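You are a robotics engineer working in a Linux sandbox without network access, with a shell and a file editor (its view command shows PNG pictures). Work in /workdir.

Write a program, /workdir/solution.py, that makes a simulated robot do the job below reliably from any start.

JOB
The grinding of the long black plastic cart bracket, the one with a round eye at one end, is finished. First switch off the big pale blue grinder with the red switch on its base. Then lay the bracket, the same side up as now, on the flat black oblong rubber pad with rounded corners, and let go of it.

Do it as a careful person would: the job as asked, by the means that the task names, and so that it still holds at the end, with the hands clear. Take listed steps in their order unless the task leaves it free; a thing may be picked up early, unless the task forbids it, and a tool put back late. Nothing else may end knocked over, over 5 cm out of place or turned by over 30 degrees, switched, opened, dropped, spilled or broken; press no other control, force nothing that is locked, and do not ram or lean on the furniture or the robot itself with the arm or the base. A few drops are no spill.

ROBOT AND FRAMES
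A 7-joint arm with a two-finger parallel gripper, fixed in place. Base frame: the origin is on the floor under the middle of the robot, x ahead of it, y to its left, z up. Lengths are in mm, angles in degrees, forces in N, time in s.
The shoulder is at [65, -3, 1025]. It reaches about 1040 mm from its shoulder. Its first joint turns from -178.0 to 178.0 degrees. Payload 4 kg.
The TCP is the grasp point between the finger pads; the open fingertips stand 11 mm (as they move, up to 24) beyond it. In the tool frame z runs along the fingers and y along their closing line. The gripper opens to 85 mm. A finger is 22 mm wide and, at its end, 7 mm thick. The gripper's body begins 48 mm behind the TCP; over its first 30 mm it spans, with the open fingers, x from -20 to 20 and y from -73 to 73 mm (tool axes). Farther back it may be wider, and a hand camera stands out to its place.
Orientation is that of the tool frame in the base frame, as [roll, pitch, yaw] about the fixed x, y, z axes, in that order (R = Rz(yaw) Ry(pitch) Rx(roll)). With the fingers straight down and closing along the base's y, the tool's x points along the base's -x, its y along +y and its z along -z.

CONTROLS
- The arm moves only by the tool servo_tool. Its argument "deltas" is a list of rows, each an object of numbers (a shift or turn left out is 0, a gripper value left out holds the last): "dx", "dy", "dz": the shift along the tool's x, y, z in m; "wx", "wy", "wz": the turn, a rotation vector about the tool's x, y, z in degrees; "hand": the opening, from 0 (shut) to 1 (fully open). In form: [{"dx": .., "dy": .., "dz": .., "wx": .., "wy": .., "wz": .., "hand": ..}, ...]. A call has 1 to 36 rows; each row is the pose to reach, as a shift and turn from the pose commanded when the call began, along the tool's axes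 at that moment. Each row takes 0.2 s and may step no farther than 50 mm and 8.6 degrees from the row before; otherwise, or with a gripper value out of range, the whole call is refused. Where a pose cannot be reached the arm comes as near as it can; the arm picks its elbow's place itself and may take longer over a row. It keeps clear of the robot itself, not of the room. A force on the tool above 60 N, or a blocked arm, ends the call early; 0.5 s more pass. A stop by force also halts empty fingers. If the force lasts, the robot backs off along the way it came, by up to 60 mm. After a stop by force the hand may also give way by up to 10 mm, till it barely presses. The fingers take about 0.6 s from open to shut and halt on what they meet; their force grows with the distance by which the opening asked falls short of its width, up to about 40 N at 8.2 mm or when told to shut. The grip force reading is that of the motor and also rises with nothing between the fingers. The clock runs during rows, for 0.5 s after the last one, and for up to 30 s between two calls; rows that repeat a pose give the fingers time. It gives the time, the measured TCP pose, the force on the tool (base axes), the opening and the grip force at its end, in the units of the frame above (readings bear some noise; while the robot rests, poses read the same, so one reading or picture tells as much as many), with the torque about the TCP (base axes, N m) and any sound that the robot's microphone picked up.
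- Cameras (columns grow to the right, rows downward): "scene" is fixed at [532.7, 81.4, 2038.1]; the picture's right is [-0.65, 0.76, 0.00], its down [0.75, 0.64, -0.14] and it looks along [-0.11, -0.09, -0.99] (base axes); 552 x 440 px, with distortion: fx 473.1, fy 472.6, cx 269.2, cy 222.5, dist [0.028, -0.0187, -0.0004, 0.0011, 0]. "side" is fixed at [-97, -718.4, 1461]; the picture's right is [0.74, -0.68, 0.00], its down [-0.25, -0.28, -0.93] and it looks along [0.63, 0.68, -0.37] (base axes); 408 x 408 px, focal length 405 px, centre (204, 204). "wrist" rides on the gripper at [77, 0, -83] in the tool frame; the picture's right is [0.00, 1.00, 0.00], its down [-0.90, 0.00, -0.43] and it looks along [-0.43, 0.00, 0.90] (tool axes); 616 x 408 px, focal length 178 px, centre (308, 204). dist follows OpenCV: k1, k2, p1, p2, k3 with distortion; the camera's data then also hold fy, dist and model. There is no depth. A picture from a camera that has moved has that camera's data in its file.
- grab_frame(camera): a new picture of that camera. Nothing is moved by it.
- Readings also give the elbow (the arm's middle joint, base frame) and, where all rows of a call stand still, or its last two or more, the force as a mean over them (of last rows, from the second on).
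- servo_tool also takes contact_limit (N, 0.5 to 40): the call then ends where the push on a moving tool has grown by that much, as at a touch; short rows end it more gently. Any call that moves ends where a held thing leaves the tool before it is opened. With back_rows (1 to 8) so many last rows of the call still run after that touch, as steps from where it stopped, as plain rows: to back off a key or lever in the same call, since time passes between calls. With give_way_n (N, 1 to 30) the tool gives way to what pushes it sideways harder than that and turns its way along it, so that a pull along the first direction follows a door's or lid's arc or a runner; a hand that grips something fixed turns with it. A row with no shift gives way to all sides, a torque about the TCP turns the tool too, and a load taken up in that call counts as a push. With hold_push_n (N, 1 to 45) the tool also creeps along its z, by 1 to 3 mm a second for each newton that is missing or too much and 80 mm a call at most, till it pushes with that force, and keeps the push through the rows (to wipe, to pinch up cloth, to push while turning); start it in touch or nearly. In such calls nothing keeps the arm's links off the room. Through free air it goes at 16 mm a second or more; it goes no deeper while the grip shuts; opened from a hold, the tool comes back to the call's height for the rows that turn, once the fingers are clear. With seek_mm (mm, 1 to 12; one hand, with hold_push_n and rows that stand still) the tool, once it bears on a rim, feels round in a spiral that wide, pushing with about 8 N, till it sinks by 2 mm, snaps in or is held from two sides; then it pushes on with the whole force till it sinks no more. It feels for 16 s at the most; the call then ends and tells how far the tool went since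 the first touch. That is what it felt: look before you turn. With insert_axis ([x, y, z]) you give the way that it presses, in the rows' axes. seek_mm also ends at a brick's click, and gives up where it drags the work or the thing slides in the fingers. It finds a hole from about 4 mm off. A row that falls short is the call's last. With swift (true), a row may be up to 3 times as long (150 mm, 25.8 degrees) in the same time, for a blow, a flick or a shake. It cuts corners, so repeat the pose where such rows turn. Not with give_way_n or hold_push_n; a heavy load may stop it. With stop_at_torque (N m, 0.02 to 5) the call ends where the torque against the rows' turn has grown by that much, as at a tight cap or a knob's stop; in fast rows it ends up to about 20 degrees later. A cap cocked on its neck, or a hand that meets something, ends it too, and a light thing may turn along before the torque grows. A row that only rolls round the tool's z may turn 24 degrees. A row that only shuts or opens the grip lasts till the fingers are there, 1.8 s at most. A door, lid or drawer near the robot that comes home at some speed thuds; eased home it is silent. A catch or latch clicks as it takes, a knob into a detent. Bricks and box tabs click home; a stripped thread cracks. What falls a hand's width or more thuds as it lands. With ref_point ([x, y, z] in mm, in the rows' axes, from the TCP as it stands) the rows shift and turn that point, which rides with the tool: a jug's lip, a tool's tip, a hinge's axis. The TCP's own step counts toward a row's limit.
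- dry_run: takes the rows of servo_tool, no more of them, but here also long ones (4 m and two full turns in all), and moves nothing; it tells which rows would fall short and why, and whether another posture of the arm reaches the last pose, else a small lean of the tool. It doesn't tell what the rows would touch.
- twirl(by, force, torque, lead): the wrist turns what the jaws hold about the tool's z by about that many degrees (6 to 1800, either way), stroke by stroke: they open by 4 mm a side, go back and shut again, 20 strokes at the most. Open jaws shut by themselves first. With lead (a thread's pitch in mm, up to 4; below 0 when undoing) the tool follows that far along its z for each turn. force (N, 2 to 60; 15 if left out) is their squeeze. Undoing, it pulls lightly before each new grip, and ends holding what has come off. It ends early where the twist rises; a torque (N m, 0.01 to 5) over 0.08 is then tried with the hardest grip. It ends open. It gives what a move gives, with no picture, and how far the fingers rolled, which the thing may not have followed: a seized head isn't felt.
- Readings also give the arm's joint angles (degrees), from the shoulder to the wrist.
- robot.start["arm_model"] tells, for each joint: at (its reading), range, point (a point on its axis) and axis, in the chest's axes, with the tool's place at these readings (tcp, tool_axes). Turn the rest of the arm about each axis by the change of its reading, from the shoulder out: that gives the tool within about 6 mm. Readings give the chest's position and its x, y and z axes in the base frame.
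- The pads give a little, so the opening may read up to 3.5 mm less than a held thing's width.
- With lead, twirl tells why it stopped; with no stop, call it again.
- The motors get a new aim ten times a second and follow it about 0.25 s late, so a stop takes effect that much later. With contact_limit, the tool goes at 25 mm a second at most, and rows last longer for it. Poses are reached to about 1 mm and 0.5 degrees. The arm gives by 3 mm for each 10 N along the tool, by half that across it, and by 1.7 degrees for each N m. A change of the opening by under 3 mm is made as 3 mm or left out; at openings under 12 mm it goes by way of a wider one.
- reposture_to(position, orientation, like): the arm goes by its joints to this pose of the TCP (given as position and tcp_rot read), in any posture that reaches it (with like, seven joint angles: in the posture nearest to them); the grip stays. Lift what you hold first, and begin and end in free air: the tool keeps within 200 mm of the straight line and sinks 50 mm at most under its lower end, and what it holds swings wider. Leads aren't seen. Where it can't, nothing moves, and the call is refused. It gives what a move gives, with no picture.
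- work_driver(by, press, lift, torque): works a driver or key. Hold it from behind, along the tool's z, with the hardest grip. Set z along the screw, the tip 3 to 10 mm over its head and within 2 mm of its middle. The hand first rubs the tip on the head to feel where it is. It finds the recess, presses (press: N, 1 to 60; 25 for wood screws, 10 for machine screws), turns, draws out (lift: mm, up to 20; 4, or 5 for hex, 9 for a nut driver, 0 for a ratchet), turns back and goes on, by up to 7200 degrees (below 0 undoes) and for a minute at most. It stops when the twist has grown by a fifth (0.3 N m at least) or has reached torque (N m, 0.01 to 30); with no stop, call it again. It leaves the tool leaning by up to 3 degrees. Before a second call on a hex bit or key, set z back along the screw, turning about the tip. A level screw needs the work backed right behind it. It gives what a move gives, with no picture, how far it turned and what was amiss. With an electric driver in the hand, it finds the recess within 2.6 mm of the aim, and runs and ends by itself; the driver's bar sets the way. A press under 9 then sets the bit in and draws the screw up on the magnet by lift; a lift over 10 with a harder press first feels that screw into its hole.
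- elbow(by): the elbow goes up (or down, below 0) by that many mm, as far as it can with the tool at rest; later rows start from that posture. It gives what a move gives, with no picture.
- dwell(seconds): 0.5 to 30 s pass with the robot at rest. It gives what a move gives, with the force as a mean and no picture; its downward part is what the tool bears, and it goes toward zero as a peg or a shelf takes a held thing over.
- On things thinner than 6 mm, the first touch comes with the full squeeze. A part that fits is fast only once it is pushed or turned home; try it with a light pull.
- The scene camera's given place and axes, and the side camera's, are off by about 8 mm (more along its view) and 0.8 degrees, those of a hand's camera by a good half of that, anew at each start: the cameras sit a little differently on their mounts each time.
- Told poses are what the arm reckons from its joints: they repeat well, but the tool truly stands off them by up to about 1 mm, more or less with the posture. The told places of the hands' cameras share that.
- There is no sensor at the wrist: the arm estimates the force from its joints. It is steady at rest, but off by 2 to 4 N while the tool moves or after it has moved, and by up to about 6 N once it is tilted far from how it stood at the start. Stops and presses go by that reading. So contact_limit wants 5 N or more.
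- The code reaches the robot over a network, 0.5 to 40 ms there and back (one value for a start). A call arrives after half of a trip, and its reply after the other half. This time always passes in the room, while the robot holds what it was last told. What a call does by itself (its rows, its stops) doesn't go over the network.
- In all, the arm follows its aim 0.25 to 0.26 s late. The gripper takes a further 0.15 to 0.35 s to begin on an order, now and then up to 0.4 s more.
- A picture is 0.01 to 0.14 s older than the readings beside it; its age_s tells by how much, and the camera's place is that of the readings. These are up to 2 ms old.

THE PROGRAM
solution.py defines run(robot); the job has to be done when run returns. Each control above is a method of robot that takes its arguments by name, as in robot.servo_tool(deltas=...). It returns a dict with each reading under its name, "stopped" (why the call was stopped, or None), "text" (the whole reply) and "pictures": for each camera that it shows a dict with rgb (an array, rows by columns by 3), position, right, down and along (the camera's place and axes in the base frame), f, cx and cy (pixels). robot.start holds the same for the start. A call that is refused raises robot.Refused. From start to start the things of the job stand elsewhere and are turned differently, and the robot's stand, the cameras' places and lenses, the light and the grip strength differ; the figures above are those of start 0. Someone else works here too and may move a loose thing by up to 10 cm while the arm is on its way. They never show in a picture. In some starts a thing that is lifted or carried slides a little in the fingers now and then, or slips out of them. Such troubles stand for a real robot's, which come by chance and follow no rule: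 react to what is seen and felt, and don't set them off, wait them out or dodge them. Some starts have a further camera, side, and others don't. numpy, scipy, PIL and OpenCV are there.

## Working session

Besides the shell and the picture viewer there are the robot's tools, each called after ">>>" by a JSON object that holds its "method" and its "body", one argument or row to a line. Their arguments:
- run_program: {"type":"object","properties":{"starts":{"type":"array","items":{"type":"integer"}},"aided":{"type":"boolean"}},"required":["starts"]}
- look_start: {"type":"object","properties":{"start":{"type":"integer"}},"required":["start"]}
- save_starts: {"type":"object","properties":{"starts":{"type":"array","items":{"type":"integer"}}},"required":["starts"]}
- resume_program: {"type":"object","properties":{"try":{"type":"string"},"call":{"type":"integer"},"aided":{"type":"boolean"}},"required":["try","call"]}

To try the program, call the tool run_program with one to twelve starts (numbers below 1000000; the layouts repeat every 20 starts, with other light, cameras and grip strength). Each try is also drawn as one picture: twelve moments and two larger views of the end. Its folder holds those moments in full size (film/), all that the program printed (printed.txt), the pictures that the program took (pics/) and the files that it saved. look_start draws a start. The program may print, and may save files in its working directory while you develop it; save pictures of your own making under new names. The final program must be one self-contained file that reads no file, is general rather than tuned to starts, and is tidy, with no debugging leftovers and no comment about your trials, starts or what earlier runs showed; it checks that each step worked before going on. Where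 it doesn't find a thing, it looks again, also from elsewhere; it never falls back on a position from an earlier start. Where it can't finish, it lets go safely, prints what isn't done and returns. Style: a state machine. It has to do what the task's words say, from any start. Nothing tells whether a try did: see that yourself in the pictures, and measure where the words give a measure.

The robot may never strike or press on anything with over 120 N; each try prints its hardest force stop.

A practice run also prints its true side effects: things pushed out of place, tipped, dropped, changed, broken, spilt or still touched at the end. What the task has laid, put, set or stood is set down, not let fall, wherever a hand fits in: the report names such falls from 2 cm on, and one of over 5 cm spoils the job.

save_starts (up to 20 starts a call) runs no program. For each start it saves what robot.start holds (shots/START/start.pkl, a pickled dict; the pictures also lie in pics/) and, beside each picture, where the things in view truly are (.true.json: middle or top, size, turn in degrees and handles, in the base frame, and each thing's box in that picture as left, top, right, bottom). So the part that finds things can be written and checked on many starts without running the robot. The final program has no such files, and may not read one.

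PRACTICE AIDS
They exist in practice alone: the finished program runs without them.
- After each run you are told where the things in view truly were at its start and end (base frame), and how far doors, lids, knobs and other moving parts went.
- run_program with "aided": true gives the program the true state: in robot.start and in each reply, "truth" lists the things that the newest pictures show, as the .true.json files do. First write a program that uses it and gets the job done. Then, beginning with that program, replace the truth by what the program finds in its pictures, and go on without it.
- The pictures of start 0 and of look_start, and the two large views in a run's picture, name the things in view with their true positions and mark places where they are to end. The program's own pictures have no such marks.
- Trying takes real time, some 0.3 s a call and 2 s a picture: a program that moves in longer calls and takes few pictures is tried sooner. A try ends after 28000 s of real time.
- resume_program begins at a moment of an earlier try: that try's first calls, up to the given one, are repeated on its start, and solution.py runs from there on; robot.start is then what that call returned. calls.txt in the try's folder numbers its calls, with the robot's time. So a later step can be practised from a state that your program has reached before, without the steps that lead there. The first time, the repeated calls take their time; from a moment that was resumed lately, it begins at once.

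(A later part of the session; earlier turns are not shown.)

>>> {"method": "run_program", "body": {
  "starts": [3100,4721,5842,6963,71084,82105,93226,104347,215468,326589,437610,548731]
}}

```text
start 3100: the program ran to its end; ended at 99 s after 77 calls; force stops 0; side effects: none; picture: runs/016_start3100/film.png
truly, at the start (base frame, mm): big grinder switch middle [623.0, 275.0, 952.0], turned to 25.0 degrees (shut -25.0, open 25.0); cracked cart bracket middle [575.0, 71.0, 1053.0], turned -90.0 degrees; rubber pad middle [610.0, -372.0, 908.0], turned -86.0 degrees; big grinder right eye shield middle [711.0, 70.0, 1199.0], turned to 160.0 degrees (shut -48.0, open 160.0); coarse grinding wheel middle [720.0, 70.0, 1062.0], turned to 129047.3 degrees (shut 0.0, open 360.0); big grinder left eye shield middle [613.0, 520.0, 1145.0], turned to -48.0 degrees (shut -48.0, open 160.0); backing pad middle [635.0, 28.0, 912.0], turned -90.0 degrees
truly, at the end (base frame, mm): big grinder switch middle [623.0, 275.0, 942.0], turned to -24.9 degrees (shut -25.0, open 25.0); cracked cart bracket middle [611.0, -378.0, 935.0], turned -95.0 degrees; rubber pad middle [610.0, -372.0, 908.0], turned -86.0 degrees; drill bit middle [606.0, -170.0, 902.0], turned 6.0 degrees; drill bit middle [604.0, -164.0, 902.0], turned 6.0 degrees; drill bit middle [603.0, -157.0, 902.0], turned 6.0 degrees; drill bit middle [602.0, -151.0, 902.0], turned 6.0 degrees; drill bit middle [601.0, -144.0, 902.0], turned 6.0 degrees; drill bit middle [600.0, -137.0, 902.0], turned 6.0 degrees; drill bit middle [598.0, -131.0, 902.0], turned 6.0 degrees; wide tape roll middle [701.0, -507.0, 946.0], turned -90.0 degrees; hex nut middle [711.0, -152.0, 909.0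], turned 17.0 degrees; tin can middle [799.0, -374.0, 967.0], turned -90.0 degrees; welding rod stub middle [794.0, -375.0, 941.0], turned -81.0 degrees; shallow tin middle [720.0, -144.0, 915.0], turned -90.0 degrees; steel shim middle [785.0, -270.0, 901.0], turned -66.0 degrees
truly, parts that move: big grinder switch turns from -25 (shut) to 25 (open) degrees: 25 at the start, -24.9 to 25 on the way, -24.9 at the end; big grinder right eye shield turns from -48 (shut) to 160 (open) degrees: 160 at the start, 160 to 160 on the way, 160 at the end; coarse grinding wheel turns from 0 (shut) to 360 (open) degrees: 129047 at the start, 129047 to 1.09322e+06 on the way, 1.09322e+06 at the end; big grinder left eye shield turns from -48 (shut) to 160 (open) degrees: -48 at the start, -48 to -48 on the way, -48 at the end; fine grinding wheel turns from 0 (shut) to 360 (open) degrees: 342316 at the start, 342316 to 1.09123e+06 on the way, 1.09123e+06 at the end; small grinder right eye shield turns from -48 (shut) to 160 (open) degrees: 160 at the start, 160 to 160 on the way, 160 at the end; small grinding wheel turns from 0 (shut) to 360 (open) degrees: 0 at the start, 0 to 0 on the way, 0 at the end
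Done.

start 4721: the program ran to its end; ended at 100 s after 77 calls; force stops 0; side effects: none; picture: runs/016_start4721/film.png
truly, at the start (base frame, mm): big grinder switch middle [523.0, 275.0, 952.0], turned to 25.0 degrees (shut -25.0, open 25.0); cracked cart bracket middle [475.0, 71.0, 1053.0], turned -90.0 degrees; rubber pad middle [539.0, -322.0, 908.0], turned 110.0 degrees; big grinder left eye shield middle [513.0, 520.0, 1145.0], turned to -48.0 degrees (shut -48.0, open 160.0); big grinder right eye shield middle [611.0, 70.0, 1199.0], turned to 160.0 degrees (shut -48.0, open 160.0)
truly, at the end (base frame, mm): big grinder switch middle [523.0, 275.0, 942.0], turned to -24.9 degrees (shut -25.0, open 25.0); cracked cart bracket middle [540.0, -327.0, 935.0], turned -90.0 degrees; rubber pad middle [539.0, -322.0, 908.0], turned 110.0 degrees; drill bit middle [506.0, -170.0, 902.0], turned 6.0 degrees; drill bit middle [504.0, -164.0, 902.0], turned 6.0 degrees; drill bit middle [503.0, -157.0, 902.0], turned 6.0 degrees; drill bit middle [502.0, -150.0, 902.0], turned 6.0 degrees; drill bit middle [501.0, -144.0, 902.0], turned 6.0 degrees; drill bit middle [500.0, -137.0, 902.0], turned 6.0 degrees; drill bit middle [498.0, -131.0, 902.0], turned 6.0 degrees; hex nut middle [611.0, -152.0, 909.0], turned 17.0 degrees; shallow tin middle [620.0, -144.0, 915.0], turned -90.0 degrees; washer middle [632.0, -142.0, 905.0], turned -149.0 degrees; hex nut middle [636.0, -129.0, 909.0], turned -165.0 degrees; steel shim middle [685.0, -270.0, 901.0], turned -66.0 degrees; tin can middle [699.0, -374.0, 967.0], turned -90.0 degrees
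truly, parts that move: big grinder switch turns from -25 (shut) to 25 (open) degrees: 25 at the start, -24.9 to 25 on the way, -24.9 at the end; big grinder left eye shield turns from -48 (shut) to 160 (open) degrees: -48 at the start, -48 to -48 on the way, -48 at the end; big grinder right eye shield turns from -48 (shut) to 160 (open) degrees: 160 at the start, 160 to 160 on the way, 160 at the end; coarse grinding wheel turns from 0 (shut) to 360 (open) degrees: 192040 at the start, 192040 to 1.04965e+06 on the way, 1.04965e+06 at the end; fine grinding wheel turns from 0 (shut) to 360 (open) degrees: 245670 at the start, 245670 to 1.04646e+06 on the way, 1.04646e+06 at the end; small grinder right eye shield turns from -48 (shut) to 160 (open) degrees: 160 at the start, 160 to 160 on the way, 160 at the end; small grinding wheel turns from 0 (shut) to 360 (open) degrees: 0 at the start, 0 to 0 on the way, 0 at the end
Done.

start 5842: the program ran to its end; ended at 109 s after 77 calls; force stops 0; side effects: none; picture: runs/016_start5842/film.png
truly, at the start (base frame, mm): big grinder switch middle [573.0, 225.0, 952.0], turned to 25.0 degrees (shut -25.0, open 25.0); cracked cart bracket middle [525.0, 21.0, 1053.0], turned -90.0 degrees; rubber pad middle [587.0, -367.0, 908.0], turned -19.0 degrees; big grinder right eye shield middle [661.0, 20.0, 1199.0], turned to 160.0 degrees (shut -48.0, open 160.0); coarse grinding wheel middle [670.0, 20.0, 1062.0], turned to 132997.6 degrees (shut 0.0, open 360.0); drill bit middle [548.0, -181.0, 902.0], turned 6.0 degrees; drill bit middle [550.0, -187.0, 902.0], turned 6.0 degrees; drill bit middle [551.0, -194.0, 902.0], turned 6.0 degrees; drill bit middle [552.0, -201.0, 902.0], turned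 6.0 degrees; drill bit middle [553.0, -207.0, 902.0], turned 6.0 degrees; drill bit middle [554.0, -214.0, 902.0], turned 6.0 degrees; backing pad middle [585.0, -22.0, 912.0], turned -90.0 degrees; drill bit middle [556.0, -220.0, 902.0], turned 6.0 degrees; hex nut middle [661.0, -202.0, 909.0], turned 17.0 degrees
truly, at the end (base frame, mm): big grinder switch middle [573.0, 225.0, 942.0], turned to -24.9 degrees (shut -25.0, open 25.0); cracked cart bracket middle [585.0, -373.0, 935.0], turned -90.0 degrees; rubber pad middle [587.0, -367.0, 908.0], turned -19.0 degrees; drill bit middle [556.0, -220.0, 902.0], turned 6.0 degrees; drill bit middle [554.0, -214.0, 902.0], turned 6.0 degrees; drill bit middle [553.0, -207.0, 902.0], turned 6.0 degrees; drill bit middle [552.0, -201.0, 902.0], turned 6.0 degrees; drill bit middle [551.0, -194.0, 902.0], turned 6.0 degrees; drill bit middle [550.0, -187.0, 902.0], turned 6.0 degrees; drill bit middle [548.0, -181.0, 902.0], turned 6.0 degrees; hex nut middle [661.0, -202.0, 909.0], turned 17.0 degrees; shallow tin middle [670.0, -194.0, 915.0], turned -90.0 degrees; washer middle [682.0, -192.0, 905.0], turned -149.0 degrees; hex nut middle [686.0, -179.0, 909.0], turned -165.0 degrees; steel shim middle [735.0, -320.0, 901.0], turned -66.0 degrees; tin can middle [749.0, -424.0, 967.0], turned -90.0 degrees
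truly, parts that move: big grinder switch turns from -25 (shut) to 25 (open) degrees: 25 at the start, -24.9 to 25 on the way, -24.9 at the end; big grinder right eye shield turns from -48 (shut) to 160 (open) degrees: 160 at the start, 160 to 160 on the way, 160 at the end; coarse grinding wheel turns from 0 (shut) to 360 (open) degrees: 132998 at the start, 132998 to 1.30939e+06 on the way, 1.30939e+06 at the end; big grinder left eye shield turns from -48 (shut) to 160 (open) degrees: -48 at the start, -48 to -48 on the way, -48 at the end; fine grinding wheel turns from 0 (shut) to 360 (open) degrees: 521218 at the start, 521218 to 1.30743e+06 on the way, 1.30743e+06 at the end; small grinder right eye shield turns from -48 (shut) to 160 (open) degrees: 160 at the start, 160 to 160 on the way, 160 at the end; small grinding wheel turns from 0 (shut) to 360 (open) degrees: 0 at the start, 0 to 0 on the way, 0 at the end
Done.

start 6963: the program ran to its end; ended at 99 s after 77 calls; force stops 0; side effects: none; picture: runs/016_start6963/film.png
truly, at the start (base frame, mm): big grinder switch middle [623.0, 275.0, 952.0], turned to 25.0 degrees (shut -25.0, open 25.0); cracked cart bracket middle [575.0, 71.0, 1053.0], turned -90.0 degrees; rubber pad middle [668.0, -311.0, 908.0], turned -172.0 degrees; big grinder right eye shield middle [711.0, 70.0, 1199.0], turned to 160.0 degrees (shut -48.0, open 160.0); big grinder left eye shield middle [613.0, 520.0, 1145.0], turned to -48.0 degrees (shut -48.0, open 160.0); coarse grinding wheel middle [720.0, 70.0, 1062.0], turned to 127591.9 degrees (shut 0.0, open 360.0)
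truly, at the end (base frame, mm): big grinder switch middle [623.0, 275.0, 942.0], turned to -24.9 degrees (shut -25.0, open 25.0); cracked cart bracket middle [668.0, -316.0, 935.0], turned -90.0 degrees; rubber pad middle [668.0, -311.0, 908.0], turned -172.0 degrees; drill bit middle [606.0, -170.0, 902.0], turned 6.0 degrees; drill bit middle [604.0, -164.0, 902.0], turned 6.0 degrees; drill bit middle [603.0, -157.0, 902.0], turned 6.0 degrees; drill bit middle [602.0, -151.0, 902.0], turned 6.0 degrees; drill bit middle [601.0, -144.0, 902.0], turned 6.0 degrees; drill bit middle [600.0, -137.0, 902.0], turned 6.0 degrees; drill bit middle [598.0, -131.0, 902.0], turned 6.0 degrees; hex nut middle [711.0, -152.0, 909.0], turned 17.0 degrees; shallow tin middle [720.0, -144.0, 915.0], turned -90.0 degrees; washer middle [732.0, -142.0, 905.0], turned -149.0 degrees; hex nut middle [736.0, -129.0, 909.0], turned -165.0 degrees; steel shim middle [785.0, -270.0, 901.0], turned -66.0 degrees; tin can middle [799.0, -374.0, 967.0], turned -90.0 degrees
truly, parts that move: big grinder switch turns from -25 (shut) to 25 (open) degrees: 25 at the start, -24.9 to 25 on the way, -24.9 at the end; big grinder right eye shield turns from -48 (shut) to 160 (open) degrees: 160 at the start, 160 to 160 on the way, 160 at the end; big grinder left eye shield turns from -48 (shut) to 160 (open) degrees: -48 at the start, -48 to -48 on the way, -48 at the end; coarse grinding wheel turns from 0 (shut) to 360 (open) degrees: 127592 at the start, 127592 to 1.10567e+06 on the way, 1.10567e+06 at the end; fine grinding wheel turns from 0 (shut) to 360 (open) degrees: 335873 at the start, 335873 to 1.10049e+06 on the way, 1.10049e+06 at the end; small grinder right eye shield turns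 from -48 (shut) to 160 (open) degrees: 160 at the start, 160 to 160 on the way, 160 at the end; small grinding wheel turns from 0 (shut) to 360 (open) degrees: 0 at the start, 0 to 0 on the way, 0 at the end
Done.

start 71084: the program ran to its end; ended at 97 s after 77 calls; force stops 0; side effects: none; picture: runs/016_start71084/film.png
truly, at the start (base frame, mm): big grinder switch middle [523.0, 225.0, 952.0], turned to 25.0 degrees (shut -25.0, open 25.0); cracked cart bracket middle [475.0, 21.0, 1053.0], turned -90.0 degrees; rubber pad middle [515.0, -329.0, 908.0], turned 19.0 degrees; big grinder left eye shield middle [513.0, 470.0, 1145.0], turned to -48.0 degrees (shut -48.0, open 160.0); fine grinding wheel middle [620.0, 470.0, 1062.0], turned to 120938.7 degrees (shut 0.0, open 360.0)
truly, at the end (base frame, mm): big grinder switch middle [523.0, 225.0, 942.0], turned to -24.9 degrees (shut -25.0, open 25.0); cracked cart bracket middle [516.0, -328.0, 935.0], turned -89.0 degrees; rubber pad middle [515.0, -329.0, 908.0], turned 19.0 degrees; drill bit middle [506.0, -220.0, 902.0], turned 6.0 degrees; drill bit middle [504.0, -214.0, 902.0], turned 6.0 degrees; drill bit middle [503.0, -207.0, 902.0], turned 6.0 degrees; drill bit middle [502.0, -200.0, 902.0], turned 6.0 degrees; drill bit middle [501.0, -194.0, 902.0], turned 6.0 degrees; drill bit middle [500.0, -187.0, 902.0], turned 6.0 degrees; drill bit middle [498.0, -181.0, 902.0], turned 6.0 degrees; hex nut middle [611.0, -202.0, 909.0], turned 17.0 degrees; shallow tin middle [620.0, -194.0, 915.0], turned -90.0 degrees; washer middle [632.0, -192.0, 905.0], turned -149.0 degrees; hex nut middle [636.0, -179.0, 909.0], turned -165.0 degrees; steel shim middle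 [685.0, -320.0, 901.0], turned -66.0 degrees; brass cap middle [674.0, -139.0, 904.0], turned -90.0 degrees
truly, parts that move: big grinder switch turns from -25 (shut) to 25 (open) degrees: 25 at the start, -24.9 to 25 on the way, -24.9 at the end; big grinder left eye shield turns from -48 (shut) to 160 (open) degrees: -48 at the start, -48 to -48 on the way, -48 at the end; fine grinding wheel turns from 0 (shut) to 360 (open) degrees: 120939 at the start, 120939 to 1.10494e+06 on the way, 1.10494e+06 at the end; big grinder right eye shield turns from -48 (shut) to 160 (open) degrees: 160 at the start, 160 to 160 on the way, 160 at the end; coarse grinding wheel turns from 0 (shut) to 360 (open) degrees: 207423 at the start, 207423 to 1.10899e+06 on the way, 1.10899e+06 at the end; small grinder right eye shield turns from -48 (shut) to 160 (open) degrees: 160 at the start, 160 to 160 on the way, 160 at the end; small grinding wheel turns from 0 (shut) to 360 (open) degrees: 0 at the start, 0 to 0 on the way, 0 at the end
Done.

start 82105: the program ran to its end; ended at 113 s after 77 calls; force stops 0; side effects: none; picture: runs/016_start82105/film.png
truly, at the start (base frame, mm): big grinder switch middle [623.0, 225.0, 952.0], turned to 25.0 degrees (shut -25.0, open 25.0); cracked cart bracket middle [575.0, 21.0, 1053.0], turned -90.0 degrees; rubber pad middle [663.0, -416.0, 908.0], turned -98.0 degrees; big grinder right eye shield middle [711.0, 20.0, 1199.0], turned to 160.0 degrees (shut -48.0, open 160.0); coarse grinding wheel middle [720.0, 20.0, 1062.0], turned to 134660.8 degrees (shut 0.0, open 360.0); drill bit middle [598.0, -181.0, 902.0], turned 6.0 degrees; drill bit middle [600.0, -187.0, 902.0], turned 6.0 degrees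; backing pad middle [635.0, -22.0, 912.0], turned -90.0 degrees; drill bit middle [601.0, -194.0, 902.0], turned 6.0 degrees; drill bit middle [602.0, -201.0, 902.0], turned 6.0 degrees; drill bit middle [603.0, -207.0, 902.0], turned 6.0 degrees; drill bit middle [604.0, -214.0, 902.0], turned 6.0 degrees; drill bit middle [606.0, -220.0, 902.0], turned 6.0 degrees
truly, at the end (base frame, mm): big grinder switch middle [623.0, 225.0, 942.0], turned to -24.9 degrees (shut -25.0, open 25.0); cracked cart bracket middle [650.0, -417.0, 935.0], turned -110.0 degrees; rubber pad middle [663.0, -416.0, 908.0], turned -98.0 degrees; drill bit middle [606.0, -220.0, 902.0], turned 6.0 degrees; drill bit middle [604.0, -214.0, 902.0], turned 6.0 degrees; drill bit middle [603.0, -207.0, 902.0], turned 6.0 degrees; drill bit middle [602.0, -201.0, 902.0], turned 6.0 degrees; drill bit middle [601.0, -194.0, 902.0], turned 6.0 degrees; drill bit middle [600.0, -187.0, 902.0], turned 6.0 degrees; drill bit middle [598.0, -181.0, 902.0], turned 6.0 degrees; tin can middle [799.0, -424.0, 967.0], turned -90.0 degrees; welding rod stub middle [794.0, -425.0, 941.0], turned -81.0 degrees; hex nut middle [711.0, -202.0, 909.0], turned 17.0 degrees; welding rod stub middle [798.0, -425.0, 939.0], turned -89.0 degrees; steel shim middle [785.0, -320.0, 901.0], turned -66.0 degrees; shallow tin middle [720.0, -194.0, 915.0], turned -90.0 degrees
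truly, parts that move: big grinder switch turns from -25 (shut) to 25 (open) degrees: 25 at the start, -24.9 to 25 on the way, -24.9 at the end; big grinder right eye shield turns from -48 (shut) to 160 (open) degrees: 160 at the start, 160 to 160 on the way, 160 at the end; coarse grinding wheel turns from 0 (shut) to 360 (open) degrees: 134661 at the start, 134661 to 1.41352e+06 on the way, 1.41352e+06 at the end; big grinder left eye shield turns from -48 (shut) to 160 (open) degrees: -48 at the start, -48 to -48 on the way, -48 at the end; fine grinding wheel turns from 0 (shut) to 360 (open) degrees: 549886 at the start, 549886 to 1.13677e+06 on the way, 1.13677e+06 at the end; small grinder right eye shield turns from -48 (shut) to 160 (open) degrees: 160 at the start, 160 to 160 on the way, 160 at the end; small grinding wheel turns from 0 (shut) to 360 (open) degrees: 0 at the start, 0 to 0 on the way, 0 at the end
Done.

start 93226: the program ran to its end; ended at 113 s after 77 calls; force stops 0; side effects: none; picture: runs/016_start93226/film.png
truly, at the start (base frame, mm): big grinder switch middle [523.0, 225.0, 952.0], turned to 25.0 degrees (shut -25.0, open 25.0); cracked cart bracket middle [475.0, 21.0, 1053.0], turned -90.0 degrees; rubber pad middle [564.0, -388.0, 908.0], turned -178.0 degrees; big grinder right eye shield middle [611.0, 20.0, 1199.0], turned to 160.0 degrees (shut -48.0, open 160.0); coarse grinding wheel middle [620.0, 20.0, 1062.0], turned to 135492.5 degrees (shut 0.0, open 360.0); backing pad middle [535.0, -22.0, 912.0], turned -90.0 degrees; drill bit middle [498.0, -181.0, 902.0], turned 6.0 degrees; drill bit middle [500.0, -187.0, 902.0], turned 6.0 degrees; drill bit middle [501.0, -194.0, 902.0],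 turned 6.0 degrees; drill bit middle [502.0, -200.0, 902.0], turned 6.0 degrees; drill bit middle [503.0, -207.0, 902.0], turned 6.0 degrees; drill bit middle [504.0, -214.0, 902.0], turned 6.0 degrees; drill bit middle [506.0, -220.0, 902.0], turned 6.0 degrees
truly, at the end (base frame, mm): big grinder switch middle [523.0, 225.0, 942.0], turned to -24.9 degrees (shut -25.0, open 25.0); cracked cart bracket middle [563.0, -392.0, 935.0], turned -105.0 degrees; rubber pad middle [564.0, -388.0, 908.0], turned -178.0 degrees; drill bit middle [506.0, -220.0, 902.0], turned 6.0 degrees; drill bit middle [504.0, -214.0, 902.0], turned 6.0 degrees; drill bit middle [503.0, -207.0, 902.0], turned 6.0 degrees; drill bit middle [502.0, -200.0, 902.0], turned 6.0 degrees; drill bit middle [501.0, -194.0, 902.0], turned 6.0 degrees; drill bit middle [500.0, -187.0, 902.0], turned 6.0 degrees; drill bit middle [498.0, -181.0, 902.0], turned 6.0 degrees; hex nut middle [611.0, -202.0, 909.0], turned 17.0 degrees; shallow tin middle [620.0, -194.0, 915.0], turned -90.0 degrees; tin can middle [699.0, -424.0, 967.0], turned -90.0 degrees; steel shim middle [685.0, -320.0, 901.0], turned -66.0 degrees; washer middle [632.0, -192.0, 905.0], turned -149.0 degrees; welding rod stub middle [694.0, -425.0, 941.0], turned -81.0 degrees
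truly, parts that move: big grinder switch turns from -25 (shut) to 25 (open) degrees: 25 at the start, -24.9 to 25 on the way, -24.9 at the end; big grinder right eye shield turns from -48 (shut) to 160 (open) degrees: 160 at the start, 160 to 160 on the way, 160 at the end; coarse grinding wheel turns from 0 (shut) to 360 (open) degrees: 135492 at the start, 135492 to 1.36332e+06 on the way, 1.36332e+06 at the end; big grinder left eye shield turns from -48 (shut) to 160 (open) degrees: -48 at the start, -48 to -48 on the way, -48 at the end; fine grinding wheel turns from 0 (shut) to 360 (open) degrees: 548640 at the start, 548640 to 1.35814e+06 on the way, 1.35814e+06 at the end; small grinder right eye shield turns from -48 (shut) to 160 (open) degrees: 160 at the start, 160 to 160 on the way, 160 at the end; small grinding wheel turns from 0 (shut) to 360 (open) degrees: 0 at the start, 0 to 0 on the way, 0 at the end
Done.

start 104347: the program ran to its end; ended at 109 s after 77 calls; force stops 0; side effects: none; picture: runs/016_start104347/film.png
truly, at the start (base frame, mm): big grinder switch middle [623.0, 225.0, 952.0], turned to 25.0 degrees (shut -25.0, open 25.0); cracked cart bracket middle [575.0, 21.0, 1053.0], turned -90.0 degrees; rubber pad middle [642.0, -396.0, 908.0], turned 65.0 degrees; big grinder right eye shield middle [711.0, 20.0, 1199.0], turned to 160.0 degrees (shut -48.0, open 160.0); drill bit middle [598.0, -181.0, 902.0], turned 6.0 degrees; coarse grinding wheel middle [720.0, 20.0, 1062.0], turned to 132997.6 degrees (shut 0.0, open 360.0); drill bit middle [600.0, -187.0, 902.0], turned 6.0 degrees; drill bit middle [601.0, -194.0, 902.0], turned 6.0 degrees; drill bit middle [602.0, -200.0, 902.0], turned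 6.0 degrees; drill bit middle [603.0, -207.0, 902.0], turned 6.0 degrees; drill bit middle [604.0, -214.0, 902.0], turned 6.0 degrees; drill bit middle [606.0, -220.0, 902.0], turned 6.0 degrees; backing pad middle [635.0, -21.0, 912.0], turned -90.0 degrees
truly, at the end (base frame, mm): big grinder switch middle [623.0, 225.0, 942.0], turned to -24.9 degrees (shut -25.0, open 25.0); cracked cart bracket middle [642.0, -401.0, 935.0], turned -100.0 degrees; rubber pad middle [642.0, -396.0, 908.0], turned 65.0 degrees; drill bit middle [606.0, -220.0, 902.0], turned 6.0 degrees; drill bit middle [604.0, -214.0, 902.0], turned 6.0 degrees; drill bit middle [603.0, -207.0, 902.0], turned 6.0 degrees; drill bit middle [602.0, -200.0, 902.0], turned 6.0 degrees; drill bit middle [601.0, -194.0, 902.0], turned 6.0 degrees; drill bit middle [600.0, -187.0, 902.0], turned 6.0 degrees; drill bit middle [598.0, -181.0, 902.0], turned 6.0 degrees; hex nut middle [711.0, -202.0, 909.0], turned 17.0 degrees; shallow tin middle [720.0, -194.0, 915.0], turned -90.0 degrees; tin can middle [799.0, -424.0, 967.0], turned -90.0 degrees; welding rod stub middle [794.0, -425.0, 941.0], turned -81.0 degrees; steel shim middle [786.0, -320.0, 901.0], turned -66.0 degrees; washer middle [732.0, -191.0, 905.0], turned -149.0 degrees
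truly, parts that move: big grinder switch turns from -25 (shut) to 25 (open) degrees: 25 at the start, -24.9 to 25 on the way, -24.9 at the end; big grinder right eye shield turns from -48 (shut) to 160 (open) degrees: 160 at the start, 160 to 160 on the way, 160 at the end; coarse grinding wheel turns from 0 (shut) to 360 (open) degrees: 132998 at the start, 132998 to 1.36125e+06 on the way, 1.36125e+06 at the end; big grinder left eye shield turns from -48 (shut) to 160 (open) degrees: -48 at the start, -48 to -48 on the way, -48 at the end; fine grinding wheel turns from 0 (shut) to 360 (open) degrees: 539084 at the start, 539084 to 1.35443e+06 on the way, 1.35443e+06 at the end; small grinder right eye shield turns from -48 (shut) to 160 (open) degrees: 160 at the start, 160 to 160 on the way, 160 at the end; small grinding wheel turns from 0 (shut) to 360 (open) degrees: 0 at the start, 0 to 0 on the way, 0 at the end
Done.

start 215468: the program ran to its end; ended at 108 s after 77 calls; force stops 0; side effects: none; picture: runs/016_start215468/film.png
truly, at the start (base frame, mm): big grinder switch middle [573.0, 175.0, 952.0], turned to 25.0 degrees (shut -25.0, open 25.0); cracked cart bracket middle [525.0, -29.0, 1053.0], turned -90.0 degrees; rubber pad middle [612.0, -464.0, 908.0], turned -24.0 degrees; big grinder right eye shield middle [661.0, -30.0, 1199.0], turned to 160.0 degrees (shut -48.0, open 160.0); drill bit middle [548.0, -231.0, 902.0], turned 6.0 degrees; drill bit middle [550.0, -237.0, 902.0], turned 6.0 degrees; drill bit middle [551.0, -244.0, 902.0], turned 6.0 degrees; drill bit middle [552.0, -250.0, 902.0], turned 6.0 degrees; drill bit middle [553.0, -257.0, 902.0], turned 6.0 degrees; drill bit middle [554.0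, -264.0, 902.0], turned 6.0 degrees; coarse grinding wheel middle [670.0, -30.0, 1062.0], turned to 127591.9 degrees (shut 0.0, open 360.0); drill bit middle [556.0, -270.0, 902.0], turned 6.0 degrees; backing pad middle [585.0, -71.0, 912.0], turned -90.0 degrees
truly, at the end (base frame, mm): big grinder switch middle [573.0, 175.0, 942.0], turned to -24.9 degrees (shut -25.0, open 25.0); cracked cart bracket middle [600.0, -464.0, 935.0], turned -110.0 degrees; rubber pad middle [612.0, -464.0, 908.0], turned -24.0 degrees; drill bit middle [556.0, -270.0, 902.0], turned 6.0 degrees; drill bit middle [554.0, -264.0, 902.0], turned 6.0 degrees; drill bit middle [553.0, -257.0, 902.0], turned 6.0 degrees; drill bit middle [552.0, -250.0, 902.0], turned 6.0 degrees; drill bit middle [551.0, -244.0, 902.0], turned 6.0 degrees; drill bit middle [550.0, -237.0, 902.0], turned 6.0 degrees; drill bit middle [548.0, -231.0, 902.0], turned 6.0 degrees; hex nut middle [661.0, -252.0, 909.0], turned 17.0 degrees; tin can middle [749.0, -474.0, 967.0], turned -90.0 degrees; welding rod stub middle [744.0, -475.0, 941.0], turned -81.0 degrees; welding rod stub middle [748.0, -474.0, 939.0], turned -89.0 degrees; shallow tin middle [670.0, -244.0, 915.0], turned -90.0 degrees; steel shim middle [736.0, -370.0, 901.0], turned -66.0 degrees
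truly, parts that move: big grinder switch turns from -25 (shut) to 25 (open) degrees: 25 at the start, -24.9 to 25 on the way, -24.9 at the end; big grinder right eye shield turns from -48 (shut) to 160 (open) degrees: 160 at the start, 160 to 160 on the way, 160 at the end; coarse grinding wheel turns from 0 (shut) to 360 (open) degrees: 127592 at the start, 127592 to 1.30649e+06 on the way, 1.30649e+06 at the end; big grinder left eye shield turns from -48 (shut) to 160 (open) degrees: -48 at the start, -48 to -48 on the way, -48 at the end; fine grinding wheel turns from 0 (shut) to 360 (open) degrees: 480497 at the start, 480497 to 1.3009e+06 on the way, 1.3009e+06 at the end; small grinder right eye shield turns from -48 (shut) to 160 (open) degrees: 160 at the start, 160 to 160 on the way, 160 at the end; small grinding wheel turns from 0 (shut) to 360 (open) degrees: 0 at the start, 0 to 0 on the way, 0 at the end
Done.

start 326589: the program ran to its end; ended at 109 s after 77 calls; force stops 0; side effects: none; picture: runs/016_start326589/film.png
truly, at the start (base frame, mm): big grinder switch middle [523.0, 225.0, 952.0], turned to 25.0 degrees (shut -25.0, open 25.0); cracked cart bracket middle [475.0, 21.0, 1053.0], turned -90.0 degrees; rubber pad middle [562.0, -403.0, 908.0], turned 90.0 degrees; drill bit middle [504.0, -214.0, 902.0], turned 6.0 degrees; drill bit middle [506.0, -220.0, 902.0], turned 6.0 degrees; drill bit middle [503.0, -207.0, 902.0], turned 6.0 degrees; drill bit middle [502.0, -200.0, 902.0], turned 6.0 degrees; drill bit middle [501.0, -194.0, 902.0], turned 6.0 degrees; drill bit middle [500.0, -187.0, 902.0], turned 6.0 degrees; drill bit middle [498.0, -181.0, 902.0], turned 6.0 degrees; big grinder right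 eye shield middle [611.0, 20.0, 1199.0], turned to 160.0 degrees (shut -48.0, open 160.0)
truly, at the end (base frame, mm): big grinder switch middle [523.0, 225.0, 942.0], turned to -24.9 degrees (shut -25.0, open 25.0); cracked cart bracket middle [553.0, -406.0, 935.0], turned -105.0 degrees; rubber pad middle [562.0, -403.0, 908.0], turned 90.0 degrees; drill bit middle [506.0, -220.0, 902.0], turned 6.0 degrees; drill bit middle [504.0, -214.0, 902.0], turned 6.0 degrees; drill bit middle [503.0, -207.0, 902.0], turned 6.0 degrees; drill bit middle [502.0, -200.0, 902.0], turned 6.0 degrees; drill bit middle [501.0, -194.0, 902.0], turned 6.0 degrees; drill bit middle [500.0, -187.0, 902.0], turned 6.0 degrees; drill bit middle [498.0, -181.0, 902.0], turned 6.0 degrees; hex nut middle [611.0, -202.0, 909.0], turned 17.0 degrees; tin can middle [699.0, -424.0, 967.0], turned -90.0 degrees; shallow tin middle [620.0, -194.0, 915.0], turned -90.0 degrees; welding rod stub middle [694.0, -425.0, 941.0], turned -81.0 degrees; steel shim middle [685.0, -320.0, 901.0], turned -66.0 degrees; welding rod stub middle [698.0, -425.0, 939.0], turned -89.0 degrees
truly, parts that move: big grinder switch turns from -25 (shut) to 25 (open) degrees: 25 at the start, -24.9 to 25 on the way, -24.9 at the end; big grinder right eye shield turns from -48 (shut) to 160 (open) degrees: 160 at the start, 160 to 160 on the way, 160 at the end; big grinder left eye shield turns from -48 (shut) to 160 (open) degrees: -48 at the start, -48 to -48 on the way, -48 at the end; coarse grinding wheel turns from 0 (shut) to 360 (open) degrees: 421904 at the start, 421904 to 1.27413e+06 on the way, 1.27413e+06 at the end; fine grinding wheel turns from 0 (shut) to 360 (open) degrees: 455565 at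 the start, 455565 to 1.27216e+06 on the way, 1.27216e+06 at the end; small grinder right eye shield turns from -48 (shut) to 160 (open) degrees: 160 at the start, 160 to 160 on the way, 160 at the end; small grinding wheel turns from 0 (shut) to 360 (open) degrees: 0 at the start, 0 to 0 on the way, 0 at the end
Done.

start 437610: the program ran to its end; ended at 103 s after 77 calls; force stops 0; side effects: none; picture: runs/016_start437610/film.png
truly, at the start (base frame, mm): big grinder switch middle [573.0, 275.0, 952.0], turned to 25.0 degrees (shut -25.0, open 25.0); cracked cart bracket middle [525.0, 71.0, 1053.0], turned -90.0 degrees; rubber pad middle [616.0, -327.0, 908.0], turned 110.0 degrees; big grinder right eye shield middle [661.0, 70.0, 1199.0], turned to 160.0 degrees (shut -48.0, open 160.0); coarse grinding wheel middle [670.0, 70.0, 1062.0], turned to 128631.5 degrees (shut 0.0, open 360.0); big grinder left eye shield middle [563.0, 520.0, 1145.0], turned to -48.0 degrees (shut -48.0, open 160.0); backing pad middle [585.0, 28.0, 912.0], turned -90.0 degrees; fine grinding wheel middle [670.0, 520.0, 1062.0], turned to 128631.5 degrees (shut 0.0, open 360.0)
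truly, at the end (base frame, mm): big grinder switch middle [573.0, 275.0, 942.0], turned to -24.9 degrees (shut -25.0, open 25.0); cracked cart bracket middle [615.0, -333.0, 935.0], turned -100.0 degrees; rubber pad middle [616.0, -327.0, 908.0], turned 110.0 degrees; drill bit middle [556.0, -170.0, 902.0], turned 6.0 degrees; drill bit middle [554.0, -164.0, 902.0], turned 6.0 degrees; drill bit middle [553.0, -157.0, 902.0], turned 6.0 degrees; drill bit middle [552.0, -151.0, 902.0], turned 6.0 degrees; drill bit middle [551.0, -144.0, 902.0], turned 6.0 degrees; drill bit middle [550.0, -137.0, 902.0], turned 6.0 degrees; drill bit middle [548.0, -131.0, 902.0], turned 6.0 degrees; hex nut middle [661.0, -152.0, 909.0], turned 17.0 degrees; shallow tin middle [670.0, -144.0, 915.0], turned -90.0 degrees; washer middle [682.0, -142.0, 905.0], turned -149.0 degrees; steel shim middle [735.0, -270.0, 901.0], turned -66.0 degrees; hex nut middle [686.0, -129.0, 909.0], turned -165.0 degrees; tin can middle [749.0, -374.0, 967.0], turned -90.0 degrees
truly, parts that move: big grinder switch turns from -25 (shut) to 25 (open) degrees: 25 at the start, -24.9 to 25 on the way, -24.9 at the end; big grinder right eye shield turns from -48 (shut) to 160 (open) degrees: 160 at the start, 160 to 160 on the way, 160 at the end; coarse grinding wheel turns from 0 (shut) to 360 (open) degrees: 128632 at the start, 128632 to 1.16501e+06 on the way, 1.16501e+06 at the end; big grinder left eye shield turns from -48 (shut) to 160 (open) degrees: -48 at the start, -48 to -48 on the way, -48 at the end; fine grinding wheel turns from 0 (shut) to 360 (open) degrees: 128632 at the start, 128632 to 1.16255e+06 on the way, 1.16255e+06 at the end; small grinder right eye shield turns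 from -48 (shut) to 160 (open) degrees: 160 at the start, 160 to 160 on the way, 160 at the end; small grinding wheel turns from 0 (shut) to 360 (open) degrees: 0 at the start, 0 to 0 on the way, 0 at the end
Done.

start 548731: the program ran to its end; ended at 100 s after 77 calls; force stops 0; side effects: none; picture: runs/016_start548731/film.png
truly, at the start (base frame, mm): big grinder switch middle [573.0, 225.0, 952.0], turned to 25.0 degrees (shut -25.0, open 25.0); cracked cart bracket middle [525.0, 21.0, 1053.0], turned -90.0 degrees; rubber pad middle [574.0, -412.0, 908.0], turned -74.0 degrees; big grinder right eye shield middle [661.0, 20.0, 1199.0], turned to 160.0 degrees (shut -48.0, open 160.0); coarse grinding wheel middle [670.0, 20.0, 1062.0], turned to 130710.6 degrees (shut 0.0, open 360.0); big grinder left eye shield middle [563.0, 470.0, 1145.0], turned to -48.0 degrees (shut -48.0, open 160.0)
truly, at the end (base frame, mm): big grinder switch middle [573.0, 225.0, 942.0], turned to -24.9 degrees (shut -25.0, open 25.0); cracked cart bracket middle [575.0, -418.0, 935.0], turned -95.0 degrees; rubber pad middle [574.0, -412.0, 908.0], turned -74.0 degrees; drill bit middle [556.0, -220.0, 902.0], turned 6.0 degrees; drill bit middle [554.0, -214.0, 902.0], turned 6.0 degrees; drill bit middle [553.0, -207.0, 902.0], turned 6.0 degrees; drill bit middle [552.0, -200.0, 902.0], turned 6.0 degrees; drill bit middle [551.0, -194.0, 902.0], turned 6.0 degrees; drill bit middle [550.0, -187.0, 902.0], turned 6.0 degrees; drill bit middle [548.0, -181.0, 902.0], turned 6.0 degrees; hex nut middle [661.0, -202.0, 909.0], turned 17.0 degrees; tin can middle [749.0, -424.0, 967.0], turned -90.0 degrees; welding rod stub middle [744.0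, -425.0, 941.0], turned -81.0 degrees; shallow tin middle [670.0, -194.0, 915.0], turned -90.0 degrees; wide tape roll middle [651.0, -557.0, 946.0], turned -90.0 degrees; welding rod stub middle [748.0, -424.0, 939.0], turned -89.0 degrees
truly, parts that move: big grinder switch turns from -25 (shut) to 25 (open) degrees: 25 at the start, -24.9 to 25 on the way, -24.9 at the end; big grinder right eye shield turns from -48 (shut) to 160 (open) degrees: 160 at the start, 160 to 160 on the way, 160 at the end; coarse grinding wheel turns from 0 (shut) to 360 (open) degrees: 130711 at the start, 130711 to 1.06999e+06 on the way, 1.06999e+06 at the end; big grinder left eye shield turns from -48 (shut) to 160 (open) degrees: -48 at the start, -48 to -48 on the way, -48 at the end; fine grinding wheel turns from 0 (shut) to 360 (open) degrees: 256895 at the start, 256895 to 1.06836e+06 on the way, 1.06836e+06 at the end; small grinder right eye shield turns from -48 (shut) to 160 (open) degrees: 160 at the start, 160 to 160 on the way, 160 at the end; small grinding wheel turns from 0 (shut) to 360 (open) degrees: 0 at the start, 0 to 0 on the way, 0 at the end
Done.
```

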